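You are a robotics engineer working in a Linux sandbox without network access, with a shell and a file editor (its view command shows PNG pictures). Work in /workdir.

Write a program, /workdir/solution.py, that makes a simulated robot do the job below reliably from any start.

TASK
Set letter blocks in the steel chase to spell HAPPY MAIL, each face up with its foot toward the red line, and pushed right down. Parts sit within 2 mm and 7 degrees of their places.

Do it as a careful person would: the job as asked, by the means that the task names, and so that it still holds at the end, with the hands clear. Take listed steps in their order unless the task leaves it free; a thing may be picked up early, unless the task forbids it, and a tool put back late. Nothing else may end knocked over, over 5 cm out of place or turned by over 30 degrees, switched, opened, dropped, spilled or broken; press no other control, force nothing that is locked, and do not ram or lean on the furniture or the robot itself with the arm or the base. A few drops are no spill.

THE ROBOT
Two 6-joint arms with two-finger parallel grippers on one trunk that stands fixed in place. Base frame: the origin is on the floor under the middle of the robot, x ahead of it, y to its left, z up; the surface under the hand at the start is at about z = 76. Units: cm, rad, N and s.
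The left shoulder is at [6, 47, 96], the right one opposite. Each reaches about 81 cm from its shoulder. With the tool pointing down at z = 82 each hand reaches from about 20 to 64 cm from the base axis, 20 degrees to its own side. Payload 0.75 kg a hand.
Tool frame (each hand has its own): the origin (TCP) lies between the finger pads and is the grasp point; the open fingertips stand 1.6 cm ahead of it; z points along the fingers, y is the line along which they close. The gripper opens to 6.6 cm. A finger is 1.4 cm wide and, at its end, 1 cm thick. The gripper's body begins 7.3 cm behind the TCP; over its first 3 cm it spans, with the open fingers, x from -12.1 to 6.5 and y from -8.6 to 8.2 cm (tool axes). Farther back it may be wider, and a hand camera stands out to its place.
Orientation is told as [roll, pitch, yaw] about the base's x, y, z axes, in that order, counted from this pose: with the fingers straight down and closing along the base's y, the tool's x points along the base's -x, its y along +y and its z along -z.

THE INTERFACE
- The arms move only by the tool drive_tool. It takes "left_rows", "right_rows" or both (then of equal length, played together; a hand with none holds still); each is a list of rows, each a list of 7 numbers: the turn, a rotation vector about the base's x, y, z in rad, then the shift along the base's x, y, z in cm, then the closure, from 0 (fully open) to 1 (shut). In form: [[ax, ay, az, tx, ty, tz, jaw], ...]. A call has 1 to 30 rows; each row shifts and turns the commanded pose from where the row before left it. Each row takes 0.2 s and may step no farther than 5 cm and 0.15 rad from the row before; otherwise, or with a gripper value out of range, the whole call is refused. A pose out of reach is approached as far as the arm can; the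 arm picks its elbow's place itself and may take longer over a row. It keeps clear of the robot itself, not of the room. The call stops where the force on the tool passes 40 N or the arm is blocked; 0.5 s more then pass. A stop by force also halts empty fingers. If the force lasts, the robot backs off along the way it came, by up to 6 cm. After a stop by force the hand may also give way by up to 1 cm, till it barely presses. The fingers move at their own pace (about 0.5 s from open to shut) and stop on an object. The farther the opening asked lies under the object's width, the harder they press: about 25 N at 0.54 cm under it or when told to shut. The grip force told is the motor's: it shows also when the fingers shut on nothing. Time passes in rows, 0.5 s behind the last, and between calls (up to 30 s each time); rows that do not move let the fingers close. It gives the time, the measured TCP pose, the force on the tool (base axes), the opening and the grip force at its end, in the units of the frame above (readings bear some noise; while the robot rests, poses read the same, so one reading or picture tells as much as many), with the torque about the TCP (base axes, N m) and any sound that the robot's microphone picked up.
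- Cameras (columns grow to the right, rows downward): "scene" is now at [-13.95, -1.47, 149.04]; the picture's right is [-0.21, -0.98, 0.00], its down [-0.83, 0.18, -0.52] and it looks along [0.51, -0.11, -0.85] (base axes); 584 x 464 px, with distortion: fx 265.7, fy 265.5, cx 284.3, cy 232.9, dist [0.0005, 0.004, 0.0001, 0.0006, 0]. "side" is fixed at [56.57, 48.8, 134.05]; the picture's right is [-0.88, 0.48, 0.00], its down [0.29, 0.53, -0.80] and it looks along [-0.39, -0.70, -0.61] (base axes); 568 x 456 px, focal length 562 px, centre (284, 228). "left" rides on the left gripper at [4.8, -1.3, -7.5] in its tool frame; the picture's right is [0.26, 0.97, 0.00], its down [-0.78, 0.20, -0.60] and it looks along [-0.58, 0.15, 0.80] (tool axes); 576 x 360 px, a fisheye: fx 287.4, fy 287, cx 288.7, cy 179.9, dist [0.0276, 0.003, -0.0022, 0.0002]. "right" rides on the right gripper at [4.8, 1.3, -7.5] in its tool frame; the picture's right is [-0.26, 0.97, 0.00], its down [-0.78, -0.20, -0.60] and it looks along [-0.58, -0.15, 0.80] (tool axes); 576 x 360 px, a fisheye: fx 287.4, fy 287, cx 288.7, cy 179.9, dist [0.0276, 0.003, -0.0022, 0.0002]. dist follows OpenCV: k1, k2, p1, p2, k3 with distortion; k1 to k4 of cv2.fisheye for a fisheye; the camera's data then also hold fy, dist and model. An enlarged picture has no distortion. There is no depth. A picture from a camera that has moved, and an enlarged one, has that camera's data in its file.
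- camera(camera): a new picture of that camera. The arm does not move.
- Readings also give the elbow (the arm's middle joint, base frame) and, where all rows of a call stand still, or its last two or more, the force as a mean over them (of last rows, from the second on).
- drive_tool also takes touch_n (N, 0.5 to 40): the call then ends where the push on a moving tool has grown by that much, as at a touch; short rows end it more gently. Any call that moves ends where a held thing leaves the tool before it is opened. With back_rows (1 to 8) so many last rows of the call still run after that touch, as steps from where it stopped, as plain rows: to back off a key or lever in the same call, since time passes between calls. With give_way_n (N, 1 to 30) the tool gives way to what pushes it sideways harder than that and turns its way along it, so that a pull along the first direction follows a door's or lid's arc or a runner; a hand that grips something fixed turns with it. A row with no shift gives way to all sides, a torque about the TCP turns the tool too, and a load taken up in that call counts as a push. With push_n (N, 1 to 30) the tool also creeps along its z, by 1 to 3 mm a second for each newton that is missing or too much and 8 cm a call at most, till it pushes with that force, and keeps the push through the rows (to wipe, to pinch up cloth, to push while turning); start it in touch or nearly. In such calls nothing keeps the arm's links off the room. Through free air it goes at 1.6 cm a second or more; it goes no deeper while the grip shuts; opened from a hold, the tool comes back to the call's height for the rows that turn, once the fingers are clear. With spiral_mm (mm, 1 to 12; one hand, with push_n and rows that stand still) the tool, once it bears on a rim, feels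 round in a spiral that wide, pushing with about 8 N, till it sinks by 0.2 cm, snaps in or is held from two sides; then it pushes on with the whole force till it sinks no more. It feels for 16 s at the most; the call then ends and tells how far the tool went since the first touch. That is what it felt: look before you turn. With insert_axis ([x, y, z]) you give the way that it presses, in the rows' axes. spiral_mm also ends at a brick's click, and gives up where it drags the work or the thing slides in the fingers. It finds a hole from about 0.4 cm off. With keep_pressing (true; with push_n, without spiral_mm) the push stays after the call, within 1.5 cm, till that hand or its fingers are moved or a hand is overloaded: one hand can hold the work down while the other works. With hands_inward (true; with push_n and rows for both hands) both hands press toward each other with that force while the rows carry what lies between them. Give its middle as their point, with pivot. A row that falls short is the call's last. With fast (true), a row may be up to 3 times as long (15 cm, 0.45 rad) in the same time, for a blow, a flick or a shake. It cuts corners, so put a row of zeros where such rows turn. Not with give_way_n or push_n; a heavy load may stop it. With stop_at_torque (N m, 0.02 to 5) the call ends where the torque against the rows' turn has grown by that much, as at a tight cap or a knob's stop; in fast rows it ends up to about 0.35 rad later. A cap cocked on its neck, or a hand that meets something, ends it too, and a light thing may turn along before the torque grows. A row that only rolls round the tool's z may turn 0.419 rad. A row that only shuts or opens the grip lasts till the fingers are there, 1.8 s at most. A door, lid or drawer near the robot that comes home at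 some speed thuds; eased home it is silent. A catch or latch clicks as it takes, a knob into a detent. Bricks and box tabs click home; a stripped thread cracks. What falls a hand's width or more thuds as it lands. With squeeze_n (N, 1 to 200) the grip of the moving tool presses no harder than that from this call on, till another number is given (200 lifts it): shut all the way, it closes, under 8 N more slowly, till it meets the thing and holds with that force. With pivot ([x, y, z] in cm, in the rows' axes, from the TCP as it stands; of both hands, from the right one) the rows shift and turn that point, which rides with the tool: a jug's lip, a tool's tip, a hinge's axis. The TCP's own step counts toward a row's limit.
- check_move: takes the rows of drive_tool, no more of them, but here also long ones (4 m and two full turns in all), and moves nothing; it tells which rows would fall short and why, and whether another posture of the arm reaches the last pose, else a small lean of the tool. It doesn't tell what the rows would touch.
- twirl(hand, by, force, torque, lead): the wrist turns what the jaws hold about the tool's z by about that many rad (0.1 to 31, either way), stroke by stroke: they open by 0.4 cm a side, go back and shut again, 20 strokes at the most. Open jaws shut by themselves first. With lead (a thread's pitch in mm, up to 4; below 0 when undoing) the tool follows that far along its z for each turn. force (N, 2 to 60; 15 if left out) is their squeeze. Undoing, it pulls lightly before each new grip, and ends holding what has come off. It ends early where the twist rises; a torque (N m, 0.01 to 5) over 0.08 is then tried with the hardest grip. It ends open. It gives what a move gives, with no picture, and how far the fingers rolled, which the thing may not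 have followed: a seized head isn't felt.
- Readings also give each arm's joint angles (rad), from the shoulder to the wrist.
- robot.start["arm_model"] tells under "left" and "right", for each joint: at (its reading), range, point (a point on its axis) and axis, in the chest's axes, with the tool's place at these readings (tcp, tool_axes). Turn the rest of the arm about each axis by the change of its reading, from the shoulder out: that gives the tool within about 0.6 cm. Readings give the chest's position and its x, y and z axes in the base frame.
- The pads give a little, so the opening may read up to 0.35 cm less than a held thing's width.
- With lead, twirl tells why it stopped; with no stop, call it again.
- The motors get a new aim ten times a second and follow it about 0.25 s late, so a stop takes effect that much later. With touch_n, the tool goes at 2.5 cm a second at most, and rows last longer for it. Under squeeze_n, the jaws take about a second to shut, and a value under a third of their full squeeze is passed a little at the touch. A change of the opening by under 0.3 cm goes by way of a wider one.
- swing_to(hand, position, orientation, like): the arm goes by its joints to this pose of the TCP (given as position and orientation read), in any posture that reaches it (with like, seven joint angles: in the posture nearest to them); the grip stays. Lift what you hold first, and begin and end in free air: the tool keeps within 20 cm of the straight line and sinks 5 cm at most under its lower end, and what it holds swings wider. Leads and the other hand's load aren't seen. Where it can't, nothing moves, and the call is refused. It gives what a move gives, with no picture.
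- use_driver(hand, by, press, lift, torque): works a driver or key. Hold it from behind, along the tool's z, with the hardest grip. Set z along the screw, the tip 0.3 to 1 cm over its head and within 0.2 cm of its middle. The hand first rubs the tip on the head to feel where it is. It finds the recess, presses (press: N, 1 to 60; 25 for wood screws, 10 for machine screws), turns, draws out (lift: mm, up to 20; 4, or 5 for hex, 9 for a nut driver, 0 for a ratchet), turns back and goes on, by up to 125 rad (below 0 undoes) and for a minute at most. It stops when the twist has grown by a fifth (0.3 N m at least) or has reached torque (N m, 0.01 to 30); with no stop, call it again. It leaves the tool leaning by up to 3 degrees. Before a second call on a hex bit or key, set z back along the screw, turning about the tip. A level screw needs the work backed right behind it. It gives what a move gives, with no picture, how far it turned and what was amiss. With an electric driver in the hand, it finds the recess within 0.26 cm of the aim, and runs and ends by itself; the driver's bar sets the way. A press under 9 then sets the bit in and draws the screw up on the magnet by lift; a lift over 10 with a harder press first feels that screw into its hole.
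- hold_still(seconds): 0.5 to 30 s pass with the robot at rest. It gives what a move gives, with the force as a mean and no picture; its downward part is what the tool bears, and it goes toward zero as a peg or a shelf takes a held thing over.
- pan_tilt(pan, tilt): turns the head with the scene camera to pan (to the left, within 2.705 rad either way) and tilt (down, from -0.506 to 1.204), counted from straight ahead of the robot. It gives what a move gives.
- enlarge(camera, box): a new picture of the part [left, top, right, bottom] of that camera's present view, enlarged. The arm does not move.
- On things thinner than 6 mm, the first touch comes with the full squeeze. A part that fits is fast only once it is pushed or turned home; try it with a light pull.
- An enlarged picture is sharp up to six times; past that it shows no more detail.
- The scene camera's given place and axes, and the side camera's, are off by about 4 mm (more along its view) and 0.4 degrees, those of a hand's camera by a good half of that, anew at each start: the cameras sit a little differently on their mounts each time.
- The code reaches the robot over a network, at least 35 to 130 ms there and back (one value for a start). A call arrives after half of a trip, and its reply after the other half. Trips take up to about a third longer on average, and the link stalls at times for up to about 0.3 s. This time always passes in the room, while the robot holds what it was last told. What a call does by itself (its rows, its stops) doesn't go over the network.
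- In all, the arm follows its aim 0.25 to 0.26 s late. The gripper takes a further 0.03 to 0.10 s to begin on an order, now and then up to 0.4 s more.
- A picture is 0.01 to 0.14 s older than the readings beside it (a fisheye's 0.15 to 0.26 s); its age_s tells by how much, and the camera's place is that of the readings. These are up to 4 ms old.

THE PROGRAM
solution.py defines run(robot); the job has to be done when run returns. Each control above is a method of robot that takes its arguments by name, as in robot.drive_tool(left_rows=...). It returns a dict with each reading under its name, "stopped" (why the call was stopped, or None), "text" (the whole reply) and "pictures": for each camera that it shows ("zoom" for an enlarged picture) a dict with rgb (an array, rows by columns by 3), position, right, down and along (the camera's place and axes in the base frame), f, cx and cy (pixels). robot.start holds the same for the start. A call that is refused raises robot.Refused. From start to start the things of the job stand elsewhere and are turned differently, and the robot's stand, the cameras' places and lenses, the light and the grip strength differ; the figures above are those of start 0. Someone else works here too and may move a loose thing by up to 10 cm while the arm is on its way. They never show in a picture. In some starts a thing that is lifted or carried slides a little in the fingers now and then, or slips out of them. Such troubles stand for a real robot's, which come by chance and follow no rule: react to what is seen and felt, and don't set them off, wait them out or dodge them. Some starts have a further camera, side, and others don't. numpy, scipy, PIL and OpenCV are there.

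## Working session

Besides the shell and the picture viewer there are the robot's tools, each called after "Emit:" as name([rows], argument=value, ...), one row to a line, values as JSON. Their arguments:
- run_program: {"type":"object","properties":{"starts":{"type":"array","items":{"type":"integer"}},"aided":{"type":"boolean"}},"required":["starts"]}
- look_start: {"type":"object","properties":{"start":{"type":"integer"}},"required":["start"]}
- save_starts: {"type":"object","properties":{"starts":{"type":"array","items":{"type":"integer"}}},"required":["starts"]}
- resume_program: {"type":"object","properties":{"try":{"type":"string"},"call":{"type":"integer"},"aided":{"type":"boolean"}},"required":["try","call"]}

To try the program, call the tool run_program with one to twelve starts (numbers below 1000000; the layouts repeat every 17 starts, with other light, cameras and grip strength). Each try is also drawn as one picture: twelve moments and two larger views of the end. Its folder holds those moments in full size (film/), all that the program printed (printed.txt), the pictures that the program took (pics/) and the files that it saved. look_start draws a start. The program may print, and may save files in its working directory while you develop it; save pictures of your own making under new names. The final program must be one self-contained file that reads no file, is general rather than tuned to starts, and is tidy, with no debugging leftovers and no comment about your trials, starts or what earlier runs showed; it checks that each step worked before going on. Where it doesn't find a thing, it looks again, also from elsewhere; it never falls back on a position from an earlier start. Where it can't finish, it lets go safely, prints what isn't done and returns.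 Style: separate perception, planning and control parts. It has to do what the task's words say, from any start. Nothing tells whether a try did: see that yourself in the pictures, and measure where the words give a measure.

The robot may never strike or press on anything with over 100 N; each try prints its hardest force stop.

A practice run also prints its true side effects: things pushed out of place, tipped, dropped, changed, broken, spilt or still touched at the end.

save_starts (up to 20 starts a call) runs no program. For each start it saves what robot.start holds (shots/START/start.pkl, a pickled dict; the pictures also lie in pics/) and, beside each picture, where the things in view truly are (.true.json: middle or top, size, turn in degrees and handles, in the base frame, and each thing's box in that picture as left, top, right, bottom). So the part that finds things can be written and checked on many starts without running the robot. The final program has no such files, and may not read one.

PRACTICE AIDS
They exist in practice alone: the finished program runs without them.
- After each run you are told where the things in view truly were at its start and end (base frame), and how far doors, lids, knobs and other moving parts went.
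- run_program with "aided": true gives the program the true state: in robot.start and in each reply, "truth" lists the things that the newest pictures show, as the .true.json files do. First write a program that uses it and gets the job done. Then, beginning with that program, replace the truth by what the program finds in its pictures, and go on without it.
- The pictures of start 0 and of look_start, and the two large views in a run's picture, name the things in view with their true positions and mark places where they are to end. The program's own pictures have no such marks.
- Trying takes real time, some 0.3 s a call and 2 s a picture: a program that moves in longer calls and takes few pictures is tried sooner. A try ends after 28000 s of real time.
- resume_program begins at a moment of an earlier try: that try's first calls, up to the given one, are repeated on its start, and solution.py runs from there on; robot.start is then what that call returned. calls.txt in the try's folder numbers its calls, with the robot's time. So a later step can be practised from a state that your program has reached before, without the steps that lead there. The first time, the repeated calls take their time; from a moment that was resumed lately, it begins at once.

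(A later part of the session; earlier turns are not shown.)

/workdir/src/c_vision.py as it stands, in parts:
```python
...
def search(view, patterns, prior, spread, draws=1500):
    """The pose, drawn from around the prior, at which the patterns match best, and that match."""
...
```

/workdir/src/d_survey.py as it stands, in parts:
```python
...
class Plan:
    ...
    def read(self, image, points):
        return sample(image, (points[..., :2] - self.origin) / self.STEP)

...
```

Emit:
run_program(starts=[103,104,105,106,108,109,110,111], aided=true)

```text
start 103: the program ran to its end; ended at 953 s after 571 calls; force stops 0; side effects: none; picture: runs/014_start103/film.png
truly, at the start (base frame, cm): letter h block middle [49.3, -4.0, 77.6], turned -95.0 degrees; letter a block middle [43.9, -14.9, 77.6], turned 174.0 degrees; letter p block middle [43.9, 1.6, 77.6], turned -3.0 degrees; letter p block middle [49.3, -14.9, 77.6], turned 99.0 degrees; letter y block middle [43.9, -4.0, 77.6], turned -101.0 degrees; letter m block middle [30.9, -21.4, 77.2], turned -29.0 degrees; letter a block middle [51.5, 14.7, 77.6], turned -72.0 degrees; letter i block middle [49.3, 6.8, 77.6], turned -90.0 degrees; letter l block middle [43.9, 12.1, 77.6], turned -83.0 degrees; steel chase middle [34.2, -4.0, 76.7], turned -90.0 degrees; letter e block middle [43.9, -9.2, 77.6], turned -78.0 degrees; letter r block middle [49.3, -9.6, 77.6], turned -100.0 degrees; letter t block middle [49.3, -20.1, 77.6], turned -81.0 degrees; type tray middle [46.6, -4.0, 76.5], turned -90.0 degrees; letter o block middle [43.9, 6.8, 77.6], turned -95.0 degrees; letter s block middle [49.3, 1.3, 77.6], turned -101.0 degrees
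truly, at the end (base frame, cm): letter h block middle [34.8, 7.1, 77.7], turned -90.0 degrees; letter a block middle [34.8, -10.1, 77.7], turned -90.0 degrees; letter p block middle [34.8, 2.1, 77.7], turned -90.0 degrees; letter p block middle [34.8, -0.3, 77.7], turned -90.0 degrees; letter y block middle [34.8, -2.8, 77.7], turned -90.0 degrees; letter m block middle [34.8, -7.6, 77.7], turned -90.0 degrees; letter a block middle [34.8, 4.6, 77.7], turned -90.0 degrees; letter i block middle [34.8, -12.6, 77.7], turned -90.0 degrees; letter l block middle [32.7, -0.2, 78.6], turned -2.0 degrees; letter t block middle [49.3, -20.1, 77.6], turned -81.0 degrees; black card strip middle [62.3, -32.5, 76.0]; patterned paper strip middle [64.8, -40.2, 76.1]
Looking again: the chase is not where it was
Looking again: the chase is not where it was
Looking again: the chase is not where it was
Looking again: the chase is not where it was
Looking again: the chase is not where it was
Looking again: the chase is not where it was
Not set: P in place 4, L in place 10

start 104: the program ran to its end; ended at 962 s after 577 calls; force stops 0; side effects: none; picture: runs/014_start104/film.png
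truly, at the start (base frame, cm): letter h block middle [49.3, -4.0, 77.6], turned -95.0 degrees; letter a block middle [43.9, -14.9, 77.6], turned 174.0 degrees; letter p block middle [43.3, 0.2, 77.6], turned 12.0 degrees; letter p block middle [49.3, -14.9, 77.6], turned 99.0 degrees; letter y block middle [43.9, -4.0, 77.6], turned -101.0 degrees; letter m block middle [32.0, -23.7, 77.2], turned -22.0 degrees; letter a block middle [48.1, 13.7, 77.6], turned 38.0 degrees; letter i block middle [51.2, 7.0, 77.6], turned -114.0 degrees; letter l block middle [41.8, 14.7, 77.6], turned -9.0 degrees; steel chase middle [34.2, -4.0, 76.7], turned -90.0 degrees; letter e block middle [43.9, -9.2, 77.6], turned -78.0 degrees; letter o block middle [43.9, 6.8, 77.6], turned -95.0 degrees; letter r block middle [49.3, -9.6, 77.6], turned -100.0 degrees; letter t block middle [49.3, -20.1, 77.6], turned -81.0 degrees; type tray middle [46.6, -4.0, 76.5], turned -90.0 degrees; letter s block middle [49.3, 1.3, 77.6], turned -101.0 degrees
truly, at the end (base frame, cm): letter h block middle [34.8, 7.0, 77.7], turned -90.0 degrees; letter a block middle [34.8, -10.1, 77.7], turned -90.0 degrees; letter p block middle [34.8, 2.1, 77.7], turned -90.0 degrees; letter p block middle [34.8, -0.3, 77.7], turned -90.0 degrees; letter y block middle [34.8, -2.8, 77.7], turned -90.0 degrees; letter m block middle [34.8, -7.6, 77.7], turned -90.0 degrees; letter a block middle [34.8, 4.6, 77.7], turned -91.0 degrees; letter i block middle [34.8, -12.5, 77.7], turned -90.0 degrees; letter l block middle [32.8, 0.3, 78.6], turned -1.0 degrees; letter t block middle [49.3, -20.1, 77.6], turned -81.0 degrees; black card strip middle [62.3, -32.5, 76.0]; patterned paper strip middle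 [64.8, -40.2, 76.1]
Looking again: the chase is not where it was
Looking again: the chase is not where it was
Looking again: the chase is not where it was
Looking again: the chase is not where it was
Looking again: the chase is not where it was
Looking again: the chase is not where it was
Not set: P in place 4, L in place 10

start 105: the program ran to its end; ended at 916 s after 538 calls; force stops 0; side effects: none; picture: runs/014_start105/film.png
truly, at the start (base frame, cm): letter h block middle [49.3, -4.0, 77.6], turned -95.0 degrees; letter a block middle [42.9, -17.9, 77.6], turned 132.0 degrees; letter p block middle [43.9, 1.6, 77.6], turned -3.0 degrees; letter p block middle [48.4, -15.0, 77.6], turned -37.0 degrees; letter y block middle [43.9, -4.0, 77.6], turned -101.0 degrees; letter m block middle [31.5, -23.1, 77.2], turned -128.0 degrees; letter a block middle [49.3, 12.0, 77.6], turned -82.0 degrees; letter i block middle [48.3, 7.9, 77.6], turned -136.0 degrees; letter l block middle [43.9, 12.1, 77.6], turned -83.0 degrees; steel chase middle [34.2, -4.0, 76.7], turned -90.0 degrees; letter e block middle [43.9, -9.2, 77.6], turned -78.0 degrees; letter r block middle [49.3, -9.6, 77.6], turned -100.0 degrees; letter t block middle [49.3, -20.1, 77.6], turned -81.0 degrees; type tray middle [46.6, -4.0, 76.5], turned -90.0 degrees; letter s block middle [49.3, 1.3, 77.6], turned -101.0 degrees; letter o block middle [43.9, 6.8, 77.6], turned -95.0 degrees
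truly, at the end (base frame, cm): letter h block middle [34.8, 7.0, 77.7], turned -90.0 degrees; letter a block middle [34.8, -10.1, 77.7], turned -90.0 degrees; letter p block middle [34.8, 2.1, 77.7], turned -90.0 degrees; letter p block middle [34.8, -0.3, 77.7], turned -90.0 degrees; letter y block middle [34.8, -2.7, 77.7], turned -90.0 degrees; letter m block middle [34.8, -7.6, 77.7], turned -90.0 degrees; letter a block middle [34.8, 4.6, 77.7], turned -91.0 degrees; letter i block middle [34.8, -12.6, 77.7], turned -90.0 degrees; letter l block middle [32.4, 0.1, 78.6], turned -1.0 degrees; letter t block middle [49.3, -20.1, 77.6], turned -81.0 degrees; black card strip middle [62.3, -32.5, 76.0]; patterned paper strip middle [64.8, -40.2, 76.1]
Looking again: the fingers did not get down beside A
Looking again: the chase is not where it was
Looking again: the chase is not where it was
Looking again: the chase is not where it was
Looking again: the chase is not where it was
Looking again: the chase is not where it was
Not set: L in place 10

start 106: the program ran to its end; ended at 815 s after 480 calls; force stops 0; side effects: none; picture: runs/014_start106/film.png
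truly, at the start (base frame, cm): letter h block middle [42.8, -9.5, 77.6], turned 45.0 degrees; letter a block middle [38.9, -19.9, 77.6], turned 174.0 degrees; letter p block middle [38.9, -3.4, 77.6], turned -3.0 degrees; letter p block middle [44.3, -19.9, 77.6], turned 99.0 degrees; letter y block middle [38.9, -9.0, 77.6], turned -101.0 degrees; letter m block middle [30.8, -36.9, 77.2], turned -158.0 degrees; letter a block middle [42.6, 8.8, 77.6], turned 145.0 degrees; letter i block middle [43.7, 0.6, 77.6], turned -24.0 degrees; letter l block middle [37.2, 9.6, 77.6], turned -13.0 degrees; letter o block middle [38.9, 1.8, 77.6], turned -95.0 degrees; steel chase middle [29.2, -9.0, 76.7], turned -90.0 degrees; gift tag middle [55.0, 8.0, 76.0], turned 12.0 degrees; letter s block middle [44.3, -3.7, 77.6], turned -101.0 degrees; letter e block middle [38.9, -14.2, 77.6], turned -78.0 degrees; gift tag middle [54.0, 0.0, 76.0], turned -5.0 degrees; type tray middle [41.6, -9.0, 76.5], turned -90.0 degrees
truly, at the end (base frame, cm): letter h block middle [29.8, 2.1, 77.7], turned -90.0 degrees; letter a block middle [29.8, -15.1, 77.7], turned -90.0 degrees; letter p block middle [29.8, -2.9, 77.7], turned -90.0 degrees; letter p block middle [29.8, -5.3, 77.7], turned -90.0 degrees; letter y block middle [29.8, -7.8, 77.7], turned -90.0 degrees; letter m block middle [29.8, -12.6, 77.7], turned -90.0 degrees; letter a block middle [29.8, -0.5, 77.7], turned -90.0 degrees; letter i block middle [29.8, -17.5, 77.7], turned -90.0 degrees; letter l block middle [37.6, 9.2, 77.6], turned -13.0 degrees; letter t block middle [44.3, -25.2, 77.6], turned -81.0 degrees; black card strip middle [57.3, -37.5, 76.0]; patterned paper strip middle [59.9, -45.2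, 76.1]; letter e block middle [38.9, -14.3, 77.6], turned -78.0 degrees; card scrap middle [54.5, -23.5, 76.0], turned -76.0 degrees; letter r block middle [44.3, -14.6, 77.6], turned -101.0 degrees; steel chase middle [29.2, -9.0, 76.7], turned -90.0 degrees
truly, parts that move: letter scale tare button slides from 0 (shut) to 2 (open) mm: -0 at the start, -0 to -0 on the way, -0 at the end
Looking again: the chase is not where it was
Looking again: the chase is not where it was
Looking again: the chase is not where it was
Looking again: the chase is not where it was
Looking again: the chase is not where it was
Looking again: the chase is not where it was
Not set: L in place 10

start 108: the program ran to its end; ended at 583 s after 370 calls; force stops 0; side effects: none; picture: runs/014_start108/film.png
truly, at the start (base frame, cm): letter h block middle [43.5, -10.7, 77.6], turned 31.0 degrees; letter a block middle [39.1, -19.8, 77.6], turned 174.0 degrees; letter p block middle [39.0, -1.9, 77.6], turned -3.0 degrees; letter p block middle [44.5, -19.8, 77.6], turned 99.0 degrees; letter y block middle [39.1, -8.9, 77.6], turned -101.0 degrees; letter m block middle [33.7, -31.8, 77.2], turned 98.0 degrees; letter a block middle [46.8, 5.2, 77.6], turned 170.0 degrees; letter i block middle [47.1, 1.5, 77.6], turned -180.0 degrees; letter l block middle [39.1, 9.6, 77.6], turned -131.0 degrees; letter e block middle [39.1, -14.1, 77.6], turned -78.0 degrees; steel chase middle [29.2, -9.0, 76.7], turned -90.0 degrees; letter r block middle [44.5, -14.5, 77.6], turned -100.0 degrees; letter o block middle [39.1, 1.9, 77.6], turned -95.0 degrees; type tray middle [41.8, -8.9, 76.5], turned -90.0 degrees; letter t block middle [44.5, -25.0, 77.6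], turned -80.0 degrees; letter s block middle [44.5, -3.6, 77.6], turned -100.0 degrees
truly, at the end (base frame, cm): letter h block middle [29.8, 2.1, 77.7], turned -90.0 degrees; letter a block middle [29.8, -15.1, 77.7], turned -90.0 degrees; letter p block middle [29.8, -2.9, 77.7], turned -90.0 degrees; letter p block middle [29.8, -5.3, 77.7], turned -90.0 degrees; letter y block middle [29.8, -7.8, 77.7], turned -90.0 degrees; letter m block middle [29.8, -12.7, 77.7], turned -90.0 degrees; letter a block middle [29.8, -0.5, 77.7], turned -90.0 degrees; letter i block middle [29.8, -17.5, 77.7], turned -90.0 degrees; letter l block middle [39.1, 9.5, 77.6], turned -131.0 degrees; letter o block middle [39.1, 1.9, 77.6], turned -95.0 degrees; letter s block middle [44.5, -3.6, 77.6], turned -100.0 degrees; gift tag middle [55.0, 8.0, 76.0], turned 12.0 degrees; gift tag middle [54.0, 0.0, 76.0], turned -5.0 degrees; type tray middle [41.8, -8.9, 76.5], turned -90.0 degrees; steel chase middle [29.2, -9.0, 76.7], turned -90.0 degrees; letter e block middle [39.1, -14.1, 77.6], turned -78.0 degrees
Looking again: A is not where it was
Looking again: the chase is not where it was
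Looking again: a pose is out of the right hand's reach
Looking again: a pose is out of the right hand's reach
Looking again: a pose is out of the right hand's reach
Looking again: a pose is out of the right hand's reach
Traceback (most recent call last):
  File "solution.py", line 1381, in run
    try: _run(Proxy())
         ~~~~^^^^^^^^^
  File "solution.py", line 1357, in run
    arm.park()
    ~~~~~~~~^^
  File "solution.py", line 1105, in park
    self.rise(94)
    ~~~~~~~~~^^^^
  File "solution.py", line 1093, in rise
    self.go(raised(self.pose, height - self.pose[2, 3]), pace=1.2)
    ~~~~~~~^^^^^^^^^^^^^^^^^^^^^^^^^^^^^^^^^^^^^^^^^^^^^^^^^^^^^^^
  File "<string>", line 8, in g
  File "solution.py", line 1058, in go
    raise Setback(f"a pose is out of the {self.side} hand's reach")
<run_path>.Setback: a pose is out of the right hand's reach

start 109: the program ran to its end; ended at 904 s after 504 calls; force stops 0; side effects: none; picture: runs/014_start109/film.png
truly, at the start (base frame, cm): letter h block middle [49.3, -4.0, 77.6], turned -95.0 degrees; letter a block middle [43.9, -14.9, 77.6], turned 174.0 degrees; letter p block middle [42.1, 0.1, 77.6], turned -148.0 degrees; letter p block middle [49.3, -14.9, 77.6], turned 99.0 degrees; letter y block middle [45.4, -4.9, 77.6], turned 91.0 degrees; letter m block middle [33.7, -21.9, 77.2], turned -68.0 degrees; letter a block middle [51.2, 14.3, 77.6], turned -62.0 degrees; letter i block middle [49.3, 6.8, 77.6], turned -90.0 degrees; letter l block middle [43.3, 13.5, 77.6], turned 39.0 degrees; letter o block middle [43.9, 6.8, 77.6], turned -95.0 degrees; steel chase middle [34.2, -4.0, 76.7], turned -90.0 degrees; letter e block middle [43.9, -9.2, 77.6], turned -78.0 degrees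; letter s block middle [49.3, 1.3, 77.6], turned -101.0 degrees; letter r block middle [49.3, -9.6, 77.6], turned -100.0 degrees; gift tag middle [60.0, 13.0, 76.0], turned 12.0 degrees; type tray middle [46.6, -4.0, 76.5], turned -90.0 degrees
truly, at the end (base frame, cm): letter h block middle [34.8, 7.0, 77.7], turned -90.0 degrees; letter a block middle [34.8, -10.1, 77.7], turned -90.0 degrees; letter p block middle [34.8, -0.4, 77.7], turned -90.0 degrees; letter p block middle [34.8, 2.1, 77.7], turned -90.0 degrees; letter y block middle [34.8, -2.7, 77.7], turned -90.0 degrees; letter m block middle [34.8, -7.7, 77.7], turned -90.0 degrees; letter a block middle [34.8, 4.5, 77.7], turned -90.0 degrees; letter i block middle [34.8, -12.5, 77.7], turned -90.0 degrees; letter l block middle [32.6, 0.3, 78.6], turned 2.0 degrees; letter t block middle [49.3, -20.1, 77.6], turned -81.0 degrees; black card strip middle [62.3, -32.5, 76.0]; patterned paper strip middle [64.9, -40.2, 76.1]
Looking again: the chase is not where it was
Looking again: the chase is not where it was
Looking again: the chase is not where it was
Looking again: the chase is not where it was
Looking again: the chase is not where it was
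Looking again: the chase is not where it was
Not set: L in place 10

start 110: the program ran to its end; ended at 437 s after 266 calls; force stops 0; side effects: none; picture: runs/014_start110/film.png
truly, at the start (base frame, cm): letter h block middle [44.3, 1.0, 77.6], turned -95.0 degrees; letter a block middle [38.9, -9.9, 77.6], turned 174.0 degrees; letter p block middle [37.0, 6.6, 77.6], turned 82.0 degrees; letter p block middle [44.3, -9.9, 77.6], turned 99.0 degrees; letter y block middle [37.9, 2.0, 77.6], turned 78.0 degrees; letter m block middle [29.5, -27.8, 77.2], turned 106.0 degrees; letter a block middle [45.5, 15.0, 77.6], turned -106.0 degrees; letter i block middle [44.4, 10.2, 77.6], turned -27.0 degrees; letter l block middle [37.6, 18.5, 77.6], turned -126.0 degrees; letter o block middle [38.9, 11.8, 77.6], turned -95.0 degrees; letter e block middle [38.9, -4.2, 77.6], turned -78.0 degrees; letter t block middle [44.3, -15.1, 77.6], turned -81.0 degrees; letter r block middle [44.3, -4.6, 77.6], turned -100.0 degrees; steel chase middle [29.2, 1.0, 76.7], turned -90.0 degrees; letter s block middle [44.3, 6.3, 77.6], turned -101.0 degrees; type tray middle [41.6, 1.0, 76.5], turned -90.0 degrees
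truly, at the end (base frame, cm): letter h block middle [44.9, 0.4, 77.6], turned -95.0 degrees; letter a block middle [38.9, -9.9, 77.6], turned 174.0 degrees; letter p block middle [37.0, 6.5, 77.6], turned 82.0 degrees; letter p block middle [44.3, -9.9, 77.6], turned 99.0 degrees; letter y block middle [37.9, 1.9, 77.6], turned 78.0 degrees; letter m block middle [29.5, -27.8, 77.2], turned 106.0 degrees; letter a block middle [45.5, 14.9, 77.6], turned -106.0 degrees; letter i block middle [44.4, 10.1, 77.6], turned -27.0 degrees; letter l block middle [37.6, 18.4, 77.6], turned -126.0 degrees; patterned paper strip middle [59.9, -35.2, 76.1]; black card strip middle [57.3, -27.5, 76.0]; letter t block middle [44.3, -15.1, 77.6], turned -81.0 degrees; letter o block middle [38.9, 11.7, 77.6], turned -95.0 degrees; gift tag middle [55.0, 18.0, 76.0], turned 12.0 degrees
Looking again: the chase is not where it was
Looking again: the chase is not where it was
Looking again: the chase is not where it was
Looking again: the chase is not where it was
Looking again: the chase is not where it was
Looking again: the chase is not where it was
Not set: H in place 1, A in place 2, P in place 3, P in place 4, Y in place 5, M in place 7, A in place 8, I in place 9, L in place 10

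start 111: the program ran to its end; ended at 837 s after 484 calls; force stops 0; side effects: none; picture: runs/014_start111/film.png
truly, at the start (base frame, cm): letter h block middle [48.7, -3.7, 77.6], turned -96.0 degrees; letter a block middle [42.0, -15.2, 77.6], turned 59.0 degrees; letter p block middle [43.3, 1.9, 77.6], turned -3.0 degrees; letter p block middle [48.7, -14.6, 77.6], turned 99.0 degrees; letter y block middle [43.3, -3.7, 77.6], turned -101.0 degrees; letter m block middle [42.1, -21.2, 77.6], turned 45.0 degrees; letter a block middle [49.4, 14.3, 77.6], turned 137.0 degrees; letter i block middle [47.2, 7.9, 77.6], turned -157.0 degrees; letter l block middle [45.2, 14.8, 77.6], turned -156.0 degrees; steel chase middle [34.2, -4.0, 76.7], turned -90.0 degrees; letter e block middle [43.3, -8.9, 77.6], turned -78.0 degrees; letter o block middle [43.3, 7.1, 77.6], turned -95.0 degrees; letter r block middle [48.7, -9.3, 77.6], turned -101.0 degrees; type tray middle [46.0, -3.7, 76.5], turned -90.0 degrees; letter t block middle [48.7, -19.8, 77.6], turned -81.0 degrees; letter s block middle [48.7, 1.6, 77.6], turned -101.0 degrees
truly, at the end (base frame, cm): letter h block middle [34.8, 7.0, 77.7], turned -90.0 degrees; letter a block middle [34.8, -10.1, 77.7], turned -90.0 degrees; letter p block middle [34.8, 2.1, 77.7], turned -90.0 degrees; letter p block middle [34.8, -0.3, 77.7], turned -90.0 degrees; letter y block middle [34.8, -2.8, 77.7], turned -90.0 degrees; letter m block middle [34.8, -7.6, 77.7], turned -90.0 degrees; letter a block middle [34.8, 4.5, 77.7], turned -90.0 degrees; letter i block middle [34.8, -12.5, 77.7], turned -90.0 degrees; letter l block middle [32.5, -0.3, 78.6], turned 1.0 degrees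; letter t block middle [48.7, -19.8, 77.6], turned -81.0 degrees; black card strip middle [62.3, -32.5, 76.0]; patterned paper strip middle [64.8, -40.2, 76.1]
Looking again: the chase is not where it was
Looking again: the chase is not where it was
Looking again: the chase is not where it was
Looking again: the chase is not where it was
Looking again: the chase is not where it was
Looking again: the chase is not where it was
Not set: L in place 10
```

```bash
cd /workdir; for d in runs/014_*; do echo $d; grep -B2 "LET GO" $d/diag.txt | grep "fit Chase" | cut -c1-150 | head -3; done; echo; grep -h "fit Chase" runs/014_*/diag.txt | awk '{print int($5*10)/10, int($7*10)/10}' | sort | uniq -c | awk '{printf "%s/%s:%s ",$2,$3,$1}'; echo; cat > dev/sum.py <<'E'
import re,sys
for d in sys.argv[1:]:
    L=open(d+'/diag.txt').read().split('\n'); out=[]
    for l in L:
        if 'TRANSFER' in l:
            w=l.split(); m=re.search(r'quarter=(\d), lean=np.float64\((.*?)\).*\) (\w+) ',l); out.append('%s%s>%s%s(%.0f)'%(w[0],w[2],m[3][0],w[3][0],float(m[2])*57.3))
        elif 'CONTACT' in l: out[-1]+='.'
        elif 'STOP' in l: out.append('STOP'+l[:60])
        elif 'PRINT' in l: out.append('\n   !'+l.split('PRINT')[1][15:]+'! ')
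    print(d,' '.join(out))
E
python3 dev/sum.py runs/014_*
```

```text
runs/014_start103
[368]    fit Chase match 0.21 sup 0.94 d [-0.02  0.24  0.5  -0.81  0.11  0.01] sd [0.43 0.57 1.16 1.48 0.54 0.21]
[402]    fit Chase match 0.20 sup 0.85 d [-0.08 -0.25  0.28 -0.75  0.33  0.07] sd [0.46 0.61 1.18 1.48 0.54 0.21]
[435]    fit Chase match 0.21 sup 1.00 d [ 0.28 -0.12  0.3  -0.72  0.21  0.09] sd [0.43 0.57 1.16 1.48 0.53 0.2 ]
runs/014_start104
[391]    fit Chase match 0.21 sup 0.98 d [-0.05 -0.52  0.78 -1.33  0.17  0.13] sd [0.43 0.58 1.17 1.48 0.54 0.21]
[423]    fit Chase match 0.24 sup 0.89 d [ 0.05 -0.13 -0.04 -1.18  0.01 -0.04] sd [0.49 0.64 1.2  1.48 0.55 0.22]
[466]    fit Chase match 0.19 sup 0.94 d [ 0.06 -0.09  0.98 -1.15  0.37  0.  ] sd [0.46 0.61 1.19 1.48 0.54 0.21]
runs/014_start105
[392]    fit Chase match 0.21 sup 1.00 d [-0.08 -0.22  0.79 -0.68  0.26  0.04] sd [0.4  0.54 1.15 1.48 0.53 0.2 ]
[425]    fit Chase match 0.20 sup 1.00 d [-0.18 -0.13  0.83 -0.66  0.27  0.11] sd [0.46 0.61 1.18 1.48 0.54 0.21]
[459]    fit Chase match 0.21 sup 1.00 d [-0.07 -0.01  0.48 -0.53  0.19  0.09] sd [0.41 0.55 1.15 1.48 0.53 0.2 ]
runs/014_start106
[323]    fit Chase match 0.32 sup 1.00 d [-0.01  0.05  0.16  0.84 -0.13  0.02] sd [0.46 0.62 1.31 1.49 0.58 0.23]
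[352]    fit Chase match 0.30 sup 1.00 d [ 0.09  0.02 -0.12  0.84 -0.08  0.02] sd [0.49 0.64 1.32 1.49 0.57 0.24]
[383]    fit Chase match 0.22 sup 1.00 d [ 0.04  0.07  0.25  0.94 -0.14  0.02] sd [0.55 0.7  1.34 1.49 0.58 0.25]
runs/014_start108
[355]    fit Chase match 0.25 sup 0.98 d [-0.3   0.1   0.09 -0.4   0.08 -0.  ] sd [0.46 0.61 1.21 1.48 0.54 0.21]
runs/014_start109
[315]    fit Chase match 0.32 sup 0.96 d [-0.14  0.32 -0.36  0.55 -0.18 -0.03] sd [0.41 0.55 1.15 1.48 0.53 0.2 ]
[347]    fit Chase match 0.22 sup 0.97 d [ 0.13 -0.   -1.25  0.43 -0.07 -0.06] sd [0.46 0.6  1.17 1.48 0.54 0.21]
[391]    fit Chase match 0.25 sup 1.00 d [-0.04 -0.1  -0.41  0.48 -0.23  0.04] sd [0.42 0.56 1.15 1.48 0.53 0.2 ]
runs/014_start110
[51]    fit Chase match 0.79 sup 0.50 d [ 0.21 -0.03  0.07 -0.61 -0.1   0.06] sd [0.39 0.54 1.19 1.49 0.52 0.19]
[90]    fit Chase match 0.79 sup 0.46 d [ 0.02 -0.13 -0.06  1.14  0.14 -0.01] sd [0.42 0.58 1.25 1.49 0.54 0.2 ]
[124]    fit Chase match 0.79 sup 0.49 d [ 0.03 -0.02  0.22 -0.53 -0.03  0.04] sd [0.41 0.57 1.23 1.49 0.54 0.2 ]
runs/014_start111
[307]    fit Chase match 0.32 sup 0.98 d [-0.04  0.2  -0.13  0.3  -0.13  0.01] sd [0.4  0.55 1.16 1.48 0.54 0.2 ]
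[343]    fit Chase match 0.21 sup 0.94 d [-0.07  0.06  0.06  0.27 -0.02  0.02] sd [0.45 0.6  1.18 1.48 0.54 0.21]
[378]    fit Chase match 0.22 sup 1.00 d [ 0.17 -0.07  0.02  0.35 -0.04  0.04] sd [0.43 0.58 1.18 1.48 0.54 0.21]

0.1/0.9:1 0.2/0.7:1 0.2/0.8:4 0.2/0.9:12 0.2/1:10 0.3/0.8:5 0.3/0.9:18 0.3/1:4 0.4/0.8:20 0.4/0.9:15 0.4/1:5 0.5/0.5:2 0.5/0.7:6 0.5/0.8:13 0.5/0.9:10 0.5/1:5 0.6/0.5:1 0.6/0.6:6 0.6/0.7:6 0.6/0.8:8 0.6/0.9:12 0.7/0.4:4 0.7/0.5:7 0.7/0.6:6 0.7/0.7:28 0.7/0.8:18 0.7/0.9:27 0.8/0.4:1 0.8/0.5:4 0.8/0.6:18 0.8/0.7:51 0.8/0.8:52 0.8/0.9:25 0.9/0.7:6 0.9/0.8:47 0.9/0.9:33 
runs/014_start103 [17]H>0r(22).... [60]A>1l(0).... [86]P>2l(14).... [116]P>3r(0).... [144]Y>4r(-7).... [171]M>6r(0).......... [245]A>7r(0)..... [285]I>8l(22).... [320]L>Nl(0)... [345]L>9r(0)..... 
   ! the chase is not where it was!  [383]L>9r(0)..... 
   ! the chase is not where it was!  [417]L>9r(0)..... 
   ! the chase is not where it was!  [450]L>9r(0)...... 
   ! the chase is not where it was!  [497]L>9r(0)...... 
   ! the chase is not where it was!  [544]L>9r(0)..... 
   ! the chase is not where it was!  
   !place 4, L in place 10! 
runs/014_start104 [17]H>0r(22)..... [75]A>1l(0)..... [112]P>2l(22)..... [154]P>3r(0)..... [191]Y>4r(-7).... [221]M>6r(0).... [250]A>7r(0).... [279]I>Nl(14).... [304]I>8r(0)..... [341]L>Nl(0).... [372]L>9r(0).... 
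   ! the chase is not where it was!  [406]L>9r(0)..... 
   ! the chase is not where it was!  [441]L>9r(0)..... 
   ! the chase is not where it was!  [481]L>9r(0)..... 
   ! the chase is not where it was!  [513]L>9r(0).... 
   ! the chase is not where it was!  [545]L>9r(0)..... 
   ! the chase is not where it was!  
   !place 4, L in place 10! 
runs/014_start105 [17]H>0r(14).... [50]A>1l(0). 
   ! the fingers did not get down beside A!  [69]A>Nl(0).... [91]A>1l(0).... [121]P>2l(14).... [155]P>3r(0).... [181]Y>4r(-7)....... [231]M>6r(0).... [260]A>7r(0).... [290]I>Nl(-14).... [312]I>8r(0)..... [349]L>Nl(0)... [373]L>9r(0).... 
   ! the chase is not where it was!  [406]L>9r(0)..... 
   ! the chase is not where it was!  [440]L>9r(0).... 
   ! the chase is not where it was!  [473]L>9r(0).... 
   ! the chase is not where it was!  [506]L>9r(0).... 
   ! the chase is not where it was!  
   !place 10! 
runs/014_start106 [17]H>0r(0).... [55]A>1l(0).... [84]P>2r(0).... [117]P>3r(0)..... [154]Y>4r(0).... [181]M>6r(0).... [211]A>7r(0).... [243]I>Nl(14).... [268]I>8r(0)..... [308]L>Nl(0)... 
   ! the chase is not where it was!  [338]L>Nl(0).... 
   ! the chase is not where it was!  [367]L>Nl(0).... 
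   ! the chase is not where it was!  [399]L>Nl(0)... 
   ! the chase is not where it was!  [427]L>Nl(0)... 
   ! the chase is not where it was!  [457]L>Nl(0).... 
   ! the chase is not where it was!  
   !place 10! 
runs/014_start108 [17]H>0r(0).... [49]A>1l(-7).... [74]P>2r(7).... [101]P>3r(0)..... [142]Y>4r(0).... [177]M>6r(0)..... [215]A>7r(0) 
   ! A is not where it was!  [229]A>7r(0).... [265]I>Nl(14).... [294]I>8r(0).... [324]L>9r(-22).... 
   ! the chase is not where it was!  
   ! a pose is out of the right hand's reach!  
   ! a pose is out of the right hand's reach!  
   ! a pose is out of the right hand's reach!  
   ! a pose is out of the right hand's reach! 
runs/014_start109 [17]H>0r(14).... [52]A>1l(0).... [77]P>2r(-7).... [103]P>3r(-14).... [130]Y>4r(7).... [160]M>6r(0).... [192]A>7r(0).... [223]I>Nl(14).... [246]I>8r(0).... [270]L>Nl(0).... [296]L>9r(0)..... 
   ! the chase is not where it was!  [330]L>9r(0)..... 
   ! the chase is not where it was!  [365]L>9r(0).... 
   ! the chase is not where it was!  [405]L>9r(0)..... 
   ! the chase is not where it was!  [442]L>9r(0)..... 
   ! the chase is not where it was!  [477]L>9r(0)..... 
   ! the chase is not where it was!  
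   !place 10! 
runs/014_start110 [17]H>0l(14)..... 
   ! the chase is not where it was!  [65]H>0l(14)..... 
   ! the chase is not where it was!  [105]H>0l(14).... 
   ! the chase is not where it was!  [138]H>0l(14).... 
   ! the chase is not where it was!  [174]H>0l(14)...... 
   ! the chase is not where it was!  [223]H>0l(14)...... 
   ! the chase is not where it was!  
   !place 1, A in place 2, P in place 3, P in place 4, Y in place 5, M in place 7, A in place 8, I in place 9, L in place 10! 
runs/014_start111 [17]H>0r(14).... [50]A>1l(0).... [72]P>2l(7).... [104]P>3r(0).... [133]Y>4r(-7).... [156]M>6r(0).... [182]A>7r(0).... [213]I>Nl(7).... [233]I>8r(0)..... [264]L>Nl(0).... [289]L>9r(0).... 
   ! the chase is not where it was!  [321]L>9r(0).... 
   ! the chase is not where it was!  [357]L>9r(0).... 
   ! the chase is not where it was!  [392]L>9r(0).... 
   ! the chase is not where it was!  [424]L>9r(0).... 
   ! the chase is not where it was!  [455]L>9r(0).... 
   ! the chase is not where it was!  
   !place 10! 
```

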